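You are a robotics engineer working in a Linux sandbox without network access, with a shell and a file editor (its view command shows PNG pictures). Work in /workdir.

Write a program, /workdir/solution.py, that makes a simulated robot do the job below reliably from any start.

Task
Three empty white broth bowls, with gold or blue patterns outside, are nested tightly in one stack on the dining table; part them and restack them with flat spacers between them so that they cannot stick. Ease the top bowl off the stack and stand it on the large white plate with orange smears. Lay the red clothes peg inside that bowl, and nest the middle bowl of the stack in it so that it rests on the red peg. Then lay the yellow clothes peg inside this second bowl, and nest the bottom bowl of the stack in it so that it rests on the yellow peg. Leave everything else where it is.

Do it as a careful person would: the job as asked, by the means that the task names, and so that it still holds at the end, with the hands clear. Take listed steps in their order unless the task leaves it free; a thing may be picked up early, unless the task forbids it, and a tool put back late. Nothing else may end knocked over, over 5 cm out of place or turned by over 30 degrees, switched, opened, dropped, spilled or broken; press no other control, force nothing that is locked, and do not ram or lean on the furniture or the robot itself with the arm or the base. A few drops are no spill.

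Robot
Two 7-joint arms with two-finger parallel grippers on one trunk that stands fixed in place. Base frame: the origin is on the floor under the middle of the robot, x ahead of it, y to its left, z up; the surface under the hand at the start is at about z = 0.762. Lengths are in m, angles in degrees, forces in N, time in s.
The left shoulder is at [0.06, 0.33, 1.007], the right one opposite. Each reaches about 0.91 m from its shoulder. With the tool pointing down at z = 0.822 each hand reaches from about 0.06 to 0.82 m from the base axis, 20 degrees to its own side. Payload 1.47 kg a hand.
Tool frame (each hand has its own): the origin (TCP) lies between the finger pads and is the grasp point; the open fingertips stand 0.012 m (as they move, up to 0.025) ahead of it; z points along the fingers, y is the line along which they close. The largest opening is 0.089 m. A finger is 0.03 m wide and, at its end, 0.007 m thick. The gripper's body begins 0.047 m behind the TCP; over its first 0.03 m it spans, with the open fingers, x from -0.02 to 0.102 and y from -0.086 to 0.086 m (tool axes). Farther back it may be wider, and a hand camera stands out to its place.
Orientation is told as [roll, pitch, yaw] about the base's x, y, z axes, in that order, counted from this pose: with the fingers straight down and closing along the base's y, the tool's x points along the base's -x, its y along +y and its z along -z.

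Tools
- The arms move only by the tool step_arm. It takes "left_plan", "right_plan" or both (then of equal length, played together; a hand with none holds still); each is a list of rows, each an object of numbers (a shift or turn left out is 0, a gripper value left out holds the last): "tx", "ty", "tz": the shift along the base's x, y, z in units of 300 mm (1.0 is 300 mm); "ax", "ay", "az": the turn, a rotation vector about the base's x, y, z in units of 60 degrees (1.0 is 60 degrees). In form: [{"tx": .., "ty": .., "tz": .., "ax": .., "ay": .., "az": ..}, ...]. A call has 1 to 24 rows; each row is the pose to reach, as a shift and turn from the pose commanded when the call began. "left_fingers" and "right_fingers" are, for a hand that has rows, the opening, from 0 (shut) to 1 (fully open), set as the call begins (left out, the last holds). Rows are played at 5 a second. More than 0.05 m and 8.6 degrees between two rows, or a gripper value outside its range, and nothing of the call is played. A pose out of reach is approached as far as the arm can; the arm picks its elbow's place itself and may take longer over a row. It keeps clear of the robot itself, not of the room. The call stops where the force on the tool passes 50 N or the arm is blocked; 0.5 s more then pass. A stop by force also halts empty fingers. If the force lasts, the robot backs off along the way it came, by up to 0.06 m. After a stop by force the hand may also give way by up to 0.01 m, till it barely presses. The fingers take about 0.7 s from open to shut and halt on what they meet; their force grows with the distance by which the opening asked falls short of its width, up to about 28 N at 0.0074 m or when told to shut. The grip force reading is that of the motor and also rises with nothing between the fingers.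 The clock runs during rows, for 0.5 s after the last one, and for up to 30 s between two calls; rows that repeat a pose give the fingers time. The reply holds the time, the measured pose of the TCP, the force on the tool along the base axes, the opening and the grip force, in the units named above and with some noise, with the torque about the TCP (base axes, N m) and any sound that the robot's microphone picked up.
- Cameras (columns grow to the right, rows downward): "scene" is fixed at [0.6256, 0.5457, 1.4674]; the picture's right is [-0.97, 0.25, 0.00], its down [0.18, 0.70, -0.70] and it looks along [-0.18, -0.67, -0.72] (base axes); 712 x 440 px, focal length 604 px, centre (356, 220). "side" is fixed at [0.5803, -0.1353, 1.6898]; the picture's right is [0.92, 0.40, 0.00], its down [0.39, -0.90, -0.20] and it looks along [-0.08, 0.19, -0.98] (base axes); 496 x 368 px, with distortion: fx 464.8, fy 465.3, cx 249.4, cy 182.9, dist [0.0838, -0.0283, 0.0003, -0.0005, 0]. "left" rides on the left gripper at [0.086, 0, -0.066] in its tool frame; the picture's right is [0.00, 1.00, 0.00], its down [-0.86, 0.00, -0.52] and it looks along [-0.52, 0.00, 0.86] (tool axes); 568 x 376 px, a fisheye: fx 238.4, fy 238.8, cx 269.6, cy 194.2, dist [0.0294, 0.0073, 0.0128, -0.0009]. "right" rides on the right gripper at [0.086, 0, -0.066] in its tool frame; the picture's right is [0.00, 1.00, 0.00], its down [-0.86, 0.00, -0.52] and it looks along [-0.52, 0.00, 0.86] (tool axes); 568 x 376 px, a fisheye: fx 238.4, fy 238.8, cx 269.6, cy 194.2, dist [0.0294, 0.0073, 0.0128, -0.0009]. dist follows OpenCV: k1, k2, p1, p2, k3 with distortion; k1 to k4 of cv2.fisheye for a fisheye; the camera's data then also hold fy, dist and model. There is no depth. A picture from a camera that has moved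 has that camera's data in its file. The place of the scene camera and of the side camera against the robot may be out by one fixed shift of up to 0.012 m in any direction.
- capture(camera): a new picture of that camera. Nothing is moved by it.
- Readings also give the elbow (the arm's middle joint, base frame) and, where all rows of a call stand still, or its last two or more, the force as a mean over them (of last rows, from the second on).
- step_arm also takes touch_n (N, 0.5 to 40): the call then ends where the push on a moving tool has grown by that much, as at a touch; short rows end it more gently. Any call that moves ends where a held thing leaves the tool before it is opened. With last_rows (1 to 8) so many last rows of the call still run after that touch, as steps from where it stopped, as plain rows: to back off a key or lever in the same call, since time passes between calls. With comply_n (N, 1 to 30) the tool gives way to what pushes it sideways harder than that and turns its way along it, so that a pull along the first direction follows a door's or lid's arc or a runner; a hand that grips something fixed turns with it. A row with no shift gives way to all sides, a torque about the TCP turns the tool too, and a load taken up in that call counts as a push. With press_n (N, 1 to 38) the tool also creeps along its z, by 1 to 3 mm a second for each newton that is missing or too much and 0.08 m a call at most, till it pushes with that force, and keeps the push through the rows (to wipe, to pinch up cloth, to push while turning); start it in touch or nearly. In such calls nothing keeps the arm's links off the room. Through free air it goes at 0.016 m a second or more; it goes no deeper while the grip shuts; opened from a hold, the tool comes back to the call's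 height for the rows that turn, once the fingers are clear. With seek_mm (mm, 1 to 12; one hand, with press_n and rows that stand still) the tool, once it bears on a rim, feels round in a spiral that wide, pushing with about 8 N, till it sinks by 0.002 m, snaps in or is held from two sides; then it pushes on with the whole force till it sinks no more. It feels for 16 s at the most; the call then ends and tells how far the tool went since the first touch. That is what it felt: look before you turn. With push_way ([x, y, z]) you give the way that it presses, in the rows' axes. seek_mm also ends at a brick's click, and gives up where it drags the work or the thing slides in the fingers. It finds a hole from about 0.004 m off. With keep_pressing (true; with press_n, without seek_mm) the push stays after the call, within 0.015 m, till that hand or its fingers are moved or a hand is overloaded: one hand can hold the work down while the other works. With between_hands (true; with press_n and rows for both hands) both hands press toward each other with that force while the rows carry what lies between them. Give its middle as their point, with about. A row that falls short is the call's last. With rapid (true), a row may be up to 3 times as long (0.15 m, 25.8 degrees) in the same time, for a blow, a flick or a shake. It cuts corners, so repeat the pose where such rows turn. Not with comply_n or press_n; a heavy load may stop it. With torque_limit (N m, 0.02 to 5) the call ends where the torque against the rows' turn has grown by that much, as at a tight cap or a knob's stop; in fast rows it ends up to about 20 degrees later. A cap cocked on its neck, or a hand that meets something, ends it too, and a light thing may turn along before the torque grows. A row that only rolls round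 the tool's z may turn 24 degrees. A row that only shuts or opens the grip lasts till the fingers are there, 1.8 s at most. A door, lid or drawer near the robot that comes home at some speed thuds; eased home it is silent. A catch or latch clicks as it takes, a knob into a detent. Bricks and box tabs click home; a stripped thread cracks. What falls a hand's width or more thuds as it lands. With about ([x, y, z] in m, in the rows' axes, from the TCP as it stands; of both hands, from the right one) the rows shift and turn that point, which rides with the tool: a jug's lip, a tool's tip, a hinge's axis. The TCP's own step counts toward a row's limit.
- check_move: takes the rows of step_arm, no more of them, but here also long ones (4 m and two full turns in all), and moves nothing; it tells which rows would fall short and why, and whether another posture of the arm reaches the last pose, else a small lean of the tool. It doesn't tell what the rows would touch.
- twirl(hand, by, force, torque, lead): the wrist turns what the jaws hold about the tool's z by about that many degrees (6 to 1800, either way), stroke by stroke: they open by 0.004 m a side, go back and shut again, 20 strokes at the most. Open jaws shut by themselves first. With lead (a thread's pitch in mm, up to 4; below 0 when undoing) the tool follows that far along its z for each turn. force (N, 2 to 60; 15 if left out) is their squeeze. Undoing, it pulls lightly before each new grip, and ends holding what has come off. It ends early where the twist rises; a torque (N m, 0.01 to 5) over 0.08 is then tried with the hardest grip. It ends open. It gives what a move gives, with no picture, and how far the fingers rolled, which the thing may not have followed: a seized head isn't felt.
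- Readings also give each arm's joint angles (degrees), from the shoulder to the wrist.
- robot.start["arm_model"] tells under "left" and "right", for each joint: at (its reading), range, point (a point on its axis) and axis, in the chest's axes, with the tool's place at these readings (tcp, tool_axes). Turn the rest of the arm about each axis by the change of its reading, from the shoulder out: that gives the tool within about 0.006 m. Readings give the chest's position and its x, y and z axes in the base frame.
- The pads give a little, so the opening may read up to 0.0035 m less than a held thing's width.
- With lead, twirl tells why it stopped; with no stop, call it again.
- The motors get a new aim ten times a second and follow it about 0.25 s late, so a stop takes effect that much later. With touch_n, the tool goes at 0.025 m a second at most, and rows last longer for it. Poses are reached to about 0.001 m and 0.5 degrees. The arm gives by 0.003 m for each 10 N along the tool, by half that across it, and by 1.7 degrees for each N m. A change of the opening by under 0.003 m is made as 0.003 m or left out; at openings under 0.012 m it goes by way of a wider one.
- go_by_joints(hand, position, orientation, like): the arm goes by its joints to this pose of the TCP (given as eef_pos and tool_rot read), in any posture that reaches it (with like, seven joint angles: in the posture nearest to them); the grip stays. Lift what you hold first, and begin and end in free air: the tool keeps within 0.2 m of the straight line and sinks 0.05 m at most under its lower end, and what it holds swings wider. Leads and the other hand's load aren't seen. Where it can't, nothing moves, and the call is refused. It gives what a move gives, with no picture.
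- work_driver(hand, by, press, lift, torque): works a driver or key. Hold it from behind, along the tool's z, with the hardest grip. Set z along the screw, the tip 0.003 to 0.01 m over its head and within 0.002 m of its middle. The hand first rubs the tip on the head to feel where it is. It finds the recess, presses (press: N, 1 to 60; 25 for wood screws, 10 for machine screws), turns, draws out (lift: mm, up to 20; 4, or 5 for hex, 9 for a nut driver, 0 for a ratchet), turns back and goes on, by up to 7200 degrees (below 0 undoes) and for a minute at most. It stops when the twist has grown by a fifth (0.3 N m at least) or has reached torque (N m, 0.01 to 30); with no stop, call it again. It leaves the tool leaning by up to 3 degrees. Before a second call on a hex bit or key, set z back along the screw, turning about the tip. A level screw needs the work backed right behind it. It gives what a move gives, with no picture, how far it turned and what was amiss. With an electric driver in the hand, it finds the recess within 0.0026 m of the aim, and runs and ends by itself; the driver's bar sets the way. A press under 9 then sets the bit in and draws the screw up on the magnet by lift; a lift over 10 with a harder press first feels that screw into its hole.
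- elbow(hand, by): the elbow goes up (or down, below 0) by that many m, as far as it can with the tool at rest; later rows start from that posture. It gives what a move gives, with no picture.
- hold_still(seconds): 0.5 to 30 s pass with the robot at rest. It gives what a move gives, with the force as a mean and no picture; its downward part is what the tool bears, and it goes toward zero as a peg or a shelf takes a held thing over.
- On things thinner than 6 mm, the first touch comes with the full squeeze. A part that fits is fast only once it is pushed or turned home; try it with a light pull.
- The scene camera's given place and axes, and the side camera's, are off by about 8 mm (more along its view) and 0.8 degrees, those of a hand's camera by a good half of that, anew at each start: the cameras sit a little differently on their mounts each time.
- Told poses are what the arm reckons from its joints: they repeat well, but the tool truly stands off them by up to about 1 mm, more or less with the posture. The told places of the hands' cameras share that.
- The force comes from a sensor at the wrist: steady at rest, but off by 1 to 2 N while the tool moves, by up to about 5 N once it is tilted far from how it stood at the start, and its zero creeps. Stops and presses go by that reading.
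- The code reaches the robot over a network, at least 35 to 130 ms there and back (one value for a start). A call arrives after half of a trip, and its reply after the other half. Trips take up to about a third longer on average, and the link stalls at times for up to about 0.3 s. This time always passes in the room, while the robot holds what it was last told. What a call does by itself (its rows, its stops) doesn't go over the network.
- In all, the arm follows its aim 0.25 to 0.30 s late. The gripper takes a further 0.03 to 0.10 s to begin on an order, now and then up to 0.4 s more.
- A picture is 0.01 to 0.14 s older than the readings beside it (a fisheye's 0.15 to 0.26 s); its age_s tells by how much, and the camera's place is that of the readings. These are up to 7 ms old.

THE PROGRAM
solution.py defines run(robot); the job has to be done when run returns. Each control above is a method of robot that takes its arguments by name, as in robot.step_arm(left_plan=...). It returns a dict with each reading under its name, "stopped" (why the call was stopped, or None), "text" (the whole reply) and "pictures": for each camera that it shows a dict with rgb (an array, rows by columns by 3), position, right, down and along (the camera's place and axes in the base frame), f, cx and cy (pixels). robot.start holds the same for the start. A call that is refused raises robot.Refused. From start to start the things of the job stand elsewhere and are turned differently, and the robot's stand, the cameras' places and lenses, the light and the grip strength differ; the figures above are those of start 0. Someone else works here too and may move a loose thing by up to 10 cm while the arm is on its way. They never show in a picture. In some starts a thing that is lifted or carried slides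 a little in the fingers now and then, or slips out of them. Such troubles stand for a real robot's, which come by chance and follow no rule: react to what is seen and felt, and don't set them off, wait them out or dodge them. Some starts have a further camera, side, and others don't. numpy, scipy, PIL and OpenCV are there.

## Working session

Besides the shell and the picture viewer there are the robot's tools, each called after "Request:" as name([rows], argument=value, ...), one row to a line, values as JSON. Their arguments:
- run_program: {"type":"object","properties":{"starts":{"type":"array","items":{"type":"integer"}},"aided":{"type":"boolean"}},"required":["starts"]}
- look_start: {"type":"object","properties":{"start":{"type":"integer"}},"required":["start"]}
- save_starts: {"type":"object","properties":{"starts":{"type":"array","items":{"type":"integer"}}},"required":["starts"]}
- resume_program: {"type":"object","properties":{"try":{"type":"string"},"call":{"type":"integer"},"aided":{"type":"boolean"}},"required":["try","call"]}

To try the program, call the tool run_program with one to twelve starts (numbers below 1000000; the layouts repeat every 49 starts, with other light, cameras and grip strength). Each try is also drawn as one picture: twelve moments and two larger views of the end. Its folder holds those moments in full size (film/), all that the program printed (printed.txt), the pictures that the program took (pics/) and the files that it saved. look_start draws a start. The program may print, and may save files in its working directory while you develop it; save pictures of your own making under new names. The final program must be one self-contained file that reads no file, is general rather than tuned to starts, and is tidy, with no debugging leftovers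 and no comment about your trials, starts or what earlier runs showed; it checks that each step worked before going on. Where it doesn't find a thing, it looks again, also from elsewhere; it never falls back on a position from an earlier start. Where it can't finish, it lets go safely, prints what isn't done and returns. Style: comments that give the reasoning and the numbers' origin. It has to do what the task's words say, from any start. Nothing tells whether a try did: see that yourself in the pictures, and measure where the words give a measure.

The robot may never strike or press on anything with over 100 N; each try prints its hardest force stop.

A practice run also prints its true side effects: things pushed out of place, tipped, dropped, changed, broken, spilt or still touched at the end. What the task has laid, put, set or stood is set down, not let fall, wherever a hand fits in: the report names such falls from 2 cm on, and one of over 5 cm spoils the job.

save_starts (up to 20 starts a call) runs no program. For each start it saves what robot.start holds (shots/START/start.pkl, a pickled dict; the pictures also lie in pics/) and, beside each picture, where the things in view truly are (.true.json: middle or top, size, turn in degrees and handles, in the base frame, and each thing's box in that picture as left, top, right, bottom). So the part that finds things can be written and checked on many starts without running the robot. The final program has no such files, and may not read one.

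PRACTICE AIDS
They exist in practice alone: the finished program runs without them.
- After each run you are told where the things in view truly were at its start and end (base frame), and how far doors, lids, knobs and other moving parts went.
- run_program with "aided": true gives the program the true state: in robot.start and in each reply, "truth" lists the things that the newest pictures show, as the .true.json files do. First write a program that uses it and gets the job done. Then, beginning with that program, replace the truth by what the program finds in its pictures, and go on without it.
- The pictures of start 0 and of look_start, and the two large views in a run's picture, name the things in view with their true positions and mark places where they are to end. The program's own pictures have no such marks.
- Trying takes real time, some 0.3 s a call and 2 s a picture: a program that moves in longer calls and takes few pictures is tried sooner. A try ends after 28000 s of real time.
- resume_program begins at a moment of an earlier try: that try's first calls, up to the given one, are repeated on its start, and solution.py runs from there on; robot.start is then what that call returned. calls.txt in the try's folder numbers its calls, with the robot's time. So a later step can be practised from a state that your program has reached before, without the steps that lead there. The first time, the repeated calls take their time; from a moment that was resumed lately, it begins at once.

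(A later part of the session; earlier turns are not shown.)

```bash
cd /workdir && grep -n "PATIENCE\|ROUNDS" solution.py; sed -n 1,12p src/f_job.py; sed -n 146,335p src/f_job.py
```

```text
1472:ROUNDS = 50                             # looks at the table: five steps, a few slides of a peg, and mishaps
1473:PATIENCE = 10                           # mishaps in a row after which the job is given up
1896:    for _ in range(ROUNDS):
1906:            if mishaps == PATIENCE:


# ---------------------------------------------------------------- the job

PEGS = ("red", "yellow")
STEPS = ("stand the top bowl on the plate", "lay the red peg in the first bowl",
         "nest the middle bowl on the red peg", "lay the yellow peg in the second bowl",
         "nest the bottom bowl on the yellow peg")
ROUNDS = 50                             # looks at the table: five steps, a few slides of a peg, and mishaps
PATIENCE = 10                           # mishaps in a row after which the job is given up


    def hover(self, plan):
        """Bring the hand over the planned grasp, with the planned opening."""
        self.tried.append(Pose(plan.at, plan.axes))
        self.driver.jump(plan.hand, hovering(plan.at), plan.axes, plan.joints)
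        self.driver.jaws(plan.hand, plan.width)

    # ------------------------------------------------------------ bowls

    def move_bowl(self, scene, rim, under):
        """Take the bowl to its seat. One that lies askew on that seat may have knocked the peg aside,
        so it goes back where it came from, and the next look shows how the peg lies."""
        standing, below = rim is self.stack, 2 - len(self.pile)
        home, rest = stack_rim(self.stack.centre, below + 1), stack_rim(self.stack.centre, below) if below else None
        rim, scene = home if standing else rim, scene.without(rim, self.stack)
        scene.bowls += (rest,) * bool(rest)
        back = under and gap(rim.centre, under.centre) < OVERLAP and not is_seated(rim, scene.plate, under)
        seat, rib = (home, self.rib) if back else (seat_on(scene.plate, under), self.pile_rib if under else self.rib)

        plan = Planner(self.driver.arms, scene).bowl_grasp(rim, seat, (self.rib, rib))
        if not plan:
            raise Trouble("no hand can take the bowl and set it down")
        self.set_down, self.way = False, np.linspace(home.centre, scene.plate.centre, 3)
        felt = self.take_bowl(scene.around(rim), plan, rim)
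        self.rib = felt if standing else self.rib
        self.pile_rib = self.pile_rib if under else felt
        try:
            if rest and scene.nest_of(rim) is rest:
                self.deepen_hold(plan.hand, scene, rest)
            if not back:
                self.set_bowl(plan.hand, scene, seat, self.pile_rib, under)
                self.set_down = True
        finally:
            if not self.set_down and self.holds(plan.hand):     # both hands have to be free to look
                self.set_bowl(plan.hand, scene, home, self.rib, rest, strict=False)

    def holds(self, hand):
        return 0.002 < self.driver.width(hand) < PEG_W + 0.004

    def check_bowl(self, hand, rim):
        """Make sure that a bowl is still there: close up or, where that shows white on white, from the other hand."""
        for name, least in ((hand, 0.42), (other_hand(hand), SURE)):
            seen, support, sight = fit_ring([self.eyes.view(name)], kind_of(rim), rim, (6, 4, 2), **STANDING)
            if support > least and sight > 0.3 and gap(seen.centre, rim.centre) < 0.007:
                return
        raise Trouble("the bowl is no longer where it was seen")

    def take_bowl(self, scene, plan, rim):
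        """Pinch the rim, ease the bowl up and weigh it. Gives the heading of the rib that is pinched."""
        driver, hand = self.driver, plan.hand
        self.hover(plan)
        for at in (plan.at - (plan.hold[2] + 0.025) * plan.axes[:, 2], plan.at):
            driver.creep(hand, at)
            self.check_bowl(hand, rim)
        rim, hold, empty = self.pinch_rib(scene.without(scene.nest_of(rim)), plan, rim)
        self.in_hand = driver.pose(hand), rim
        driver.shift(hand, 0.02 * UP, step=0.003)
        driver.rest()
        if not self.holds(hand):
            raise Trouble("the bowl slipped out of the fingers")
        if empty[2] - driver.force(hand)[2] > 1.4 * BOWL_WEIGHT:
            raise Trouble("the next bowl came up with it")
        if rim.askew:
            driver.glide(hand, *rim_poses(rim.lifted(), *hold), step=0.005)
        return hold[0]

    def pinch_rib(self, scene, plan, rim):
        """On a flat of the wall the bowl would sag and slip, so feel for a rib. Shutting beside one pushes
        the hand toward it; shutting on the next bowl as well pulls the hand down.
        Gives the rim as it now stands, the hold, and the force that the empty hand read."""
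        driver, hand, (angle, flip, depth) = self.driver, plan.hand, plan.hold
        for tries_left in range(4, -1, -1):
            driver.rest()
            empty = driver.force(hand)
            driver.jaws(hand, 0)
            push, width = driver.force(hand) - empty, driver.width(hand)
            double = width > BOWL_THICK + 0.0017 or push[2] < -1.6 and nested_count(rim) > 1 and rim.tilt == 0
            if self.holds(hand) and not double and (width > BOWL_THICK - 0.0012 or tries_left < 2):
                return rim, (angle, flip, depth), empty
            missed = not self.holds(hand)
            driver.jaws(hand, plan.width)
            if missed or not tries_left:
                raise Trouble("the fingers didn't shut on one rim")
            seen, support, _ = fit_ring([self.eyes.view(hand)], kind_of(rim), rim, (12, 8, 5, 3, 2), **STANDING)
            rim = Ring(np.r_[seen.centre[:2], rim.centre[2]], rim.axis) if support > SURE else rim
            step = np.interp(width, [0.0033, 0.0067], [RIBS / 2, RIBS / 5]) * (not double)
            step *= 1 if push @ rim.outward(angle + np.pi / 2) > 0 else -1
            angles, depth = angle + np.array([step, step - np.sign(step) * RIBS, 0]), depth - 0.0015 * double
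            poses = rim_poses(rim, angles, flip, depth)
            costs = Planner(driver.arms, scene).rate(hand, *poses, plan.width, posture=driver.joints(hand))[0]
            best = np.argmin(costs + [0, 3, 6])
            angle = angles[best]
            driver.creep(hand, poses.at[best], poses.axes[best])

    def deepen_hold(self, hand, scene, nest):
        """A nested bowl offers only its very edge. Set back twisted by half a side and tipped a little,
        it stands high enough to be taken by its wall; if it sinks back, that is done again."""
        driver, planner = self.driver, Planner(self.driver.arms, scene)
        for _ in range(3):
            rim, pose = self.held_rim(hand), driver.pose(hand)
            lack = DEEP - pinch_depth(rim, pose)
            plan = lack > 0.0035 and planner.bowl_drop(
                hand, driver.joints(hand), pose, rim, nest.raised(TWISTED), self.rib + RIBS / 2, DEEP)
            if not plan:
                return
            driver.glide(hand, plan.at + 0.012 * UP, plan.axes, step=0.005)
            high = driver.touch_down(hand, plan.at[2], BOWL_WEIGHT + 0.3)
            if high > 0.005:            # it has sagged, and there is no telling how it will lie
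                driver.jaws(hand, RIM_OPENING)
                raise Trouble("the bowl slid in the fingers")
            if np.isfinite(high):
                self.regrip(hand, lack + high, 0.012)

    def regrip(self, hand, deeper, lift):
        """Let go of the bowl where it rests, pinch it that much deeper and lift it again."""
        driver, pose, (then, rim) = self.driver, self.driver.pose(hand), self.in_hand
        driver.jaws(hand, RIM_OPENING)
        driver.creep(hand, pose.at + deeper * pose.axes[:, 2])
        driver.jaws(hand, 0)
        self.in_hand = driver.pose(hand), rim.carried(then, pose)
        driver.shift(hand, lift * UP, step=0.003)

    def held_rim(self, hand, view=None):
        """Where the held bowl's rim is now; it may have slid in the fingers since it was last seen."""
        if not self.holds(hand):
            raise Trouble("the bowl slipped out of the fingers")
        view = view or self.eyes.view(hand)
        pose, (then, rim) = self.driver.pose(hand), self.in_hand
        guess, pinch = rim.carried(then, pose), pose.at + 0.02 * pose.axes[:, 2]
        rim, support, _ = fit_ring([view], BOWL, guess, (8, 5, 3, 2), 0.005, 0.05, pinch)
        if support < 0.85:
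            rough = slid_ring(view, guess, pinch, pose.axes[:, 2])
            other, better, _ = fit_ring([view], BOWL, rough, (5, 3, 2), 0.005, 0.05, pinch)
            rim, support = (other, better) if better > support + 0.08 else (rim, support)
        rim = rim if support > SURE else guess
        self.in_hand = pose, rim
        return rim

    def set_bowl(self, hand, scene, seat, rib, under, strict=True):
        """Carry the held bowl over and set it down. If strict, let go only where it sits as it should."""
        driver = self.driver
        rim, pose, room = self.held_rim(hand), driver.pose(hand), scene.room_under(seat)
        plan = Planner(driver.arms, scene).bowl_drop(
            hand, driver.joints(hand), pose, rim, seat, rib, pinch_depth(rim, pose))
        centres, radii = bowl_spheres(rim)
        self.carry(hand, scene, plan, ((centres - pose.at) @ pose.axes, radii), 0.015)

        view = self.eyes.view(hand)
        rim = self.held_rim(hand, view)
        if strict:
            seat = self.check_seat(hand, scene, under, rim, view)
        self.poise(hand, rim, seat, room, 0.025)

        # A deep hold lets the bowl into another one only tipped. There it is taken higher up, and set level.
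        for last in (False, True):
            height, excess = self.poise(hand, self.held_rim(hand), seat, room, 0.010)
            high = driver.touch_down(hand, height, BOWL_WEIGHT + 0.3)
            if not self.holds(hand):
                raise Trouble("the bowl slipped out of the fingers")
            if strict and not -0.0055 < high < 0.009 + 0.4 * excess:    # tipped, the foot's edge touches sooner
                raise Trouble("the bowl didn't come to rest at the right height")
            if last or excess < 0.002:
                break
            self.regrip(hand, -excess, 0.008)
            if not self.holds(hand):    # it has sunk level by itself, out of the fingers' reach
                break
        driver.jaws(hand, RIM_OPENING)
        driver.shift(hand, -0.045 * driver.pose(hand).axes[:, 2], step=0.01)

    def poise(self, hand, rim, seat, room, height):
        """Bring the held bowl that high over its seat, tipped as little as the fingertips need.
        Gives the TCP's height with the bowl seated, and by how much the pinch is too deep to set it level."""
        pose = self.driver.pose(hand)
        tilt = tipping(pinch_depth(rim, pose), room)
        attitude = settling(rim, pose, tilt)
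        at, axes = seat.centre + attitude @ (pose.at - rim.centre), attitude @ pose.axes
        self.driver.glide(hand, at + max(rim.centre[2] - seat.centre[2], height) * UP, axes, step=0.005)
        self.driver.creep(hand, at + height * UP, axes)
        return at[2], BOWL_R * np.sin(tilt)

    def check_seat(self, hand, scene, under, held, view):
        """See from above, and from where the other hand waits, that the seat is still there."""
        views = [view, self.eyes.view(other_hand(hand))]
        for each in views:
            each.cover(scene.mug, scene.handle, (*scene.without(under).bowls, held))
        kind, ring = (BOWL, under) if under else (PLATE, scene.plate)
        seen, support, sight = fit_ring(views, kind, ring, **STANDING)
        if sight > 0.25 and (support < 0.5 or gap(seen.centre, ring.centre) > 0.006):
            raise Trouble("the bowl's seat is no longer where it was seen")
        ring = seen if sight > 0.25 else ring
        return seat_on(ring, None) if not under else seat_on(None, ring)
```

```bash
cd /workdir && for d in runs/0{29,30,31,32,33}_start*; do cmp -s solution.py $d/solution.py || echo DIFF $d; done; ls -d runs/0{29,30,31,32,33}_start* | wc -l; grep -L "^Done" runs/0{29,30,31,32,33}_start*/printed.txt; grep -H -v "^Done" runs/0{29,30,31,32,33}_start*/printed.txt; python -m py_compile solution.py && python dev/lint.py
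```

```text
60
runs/029_start1007/printed.txt:While trying to lay the red peg in the first bowl: the left hand didn't get where it was sent (out of reach).
runs/032_start1037/printed.txt:While trying to nest the middle bowl on the red peg: the bowl slid in the fingers.
runs/032_start1041/printed.txt:While trying to nest the middle bowl on the red peg: the bowl slid in the fingers.
runs/032_start1042/printed.txt:While trying to nest the middle bowl on the red peg: the bowl slipped out of the fingers.
runs/033_start57777/printed.txt:While trying to stand the top bowl on the plate: the bowl slid in the fingers.
runs/033_start57777/printed.txt:While trying to stand the top bowl on the plate: the bowl slid in the fingers.
runs/033_start57777/printed.txt:While trying to stand the top bowl on the plate: the bowl slid in the fingers.
```

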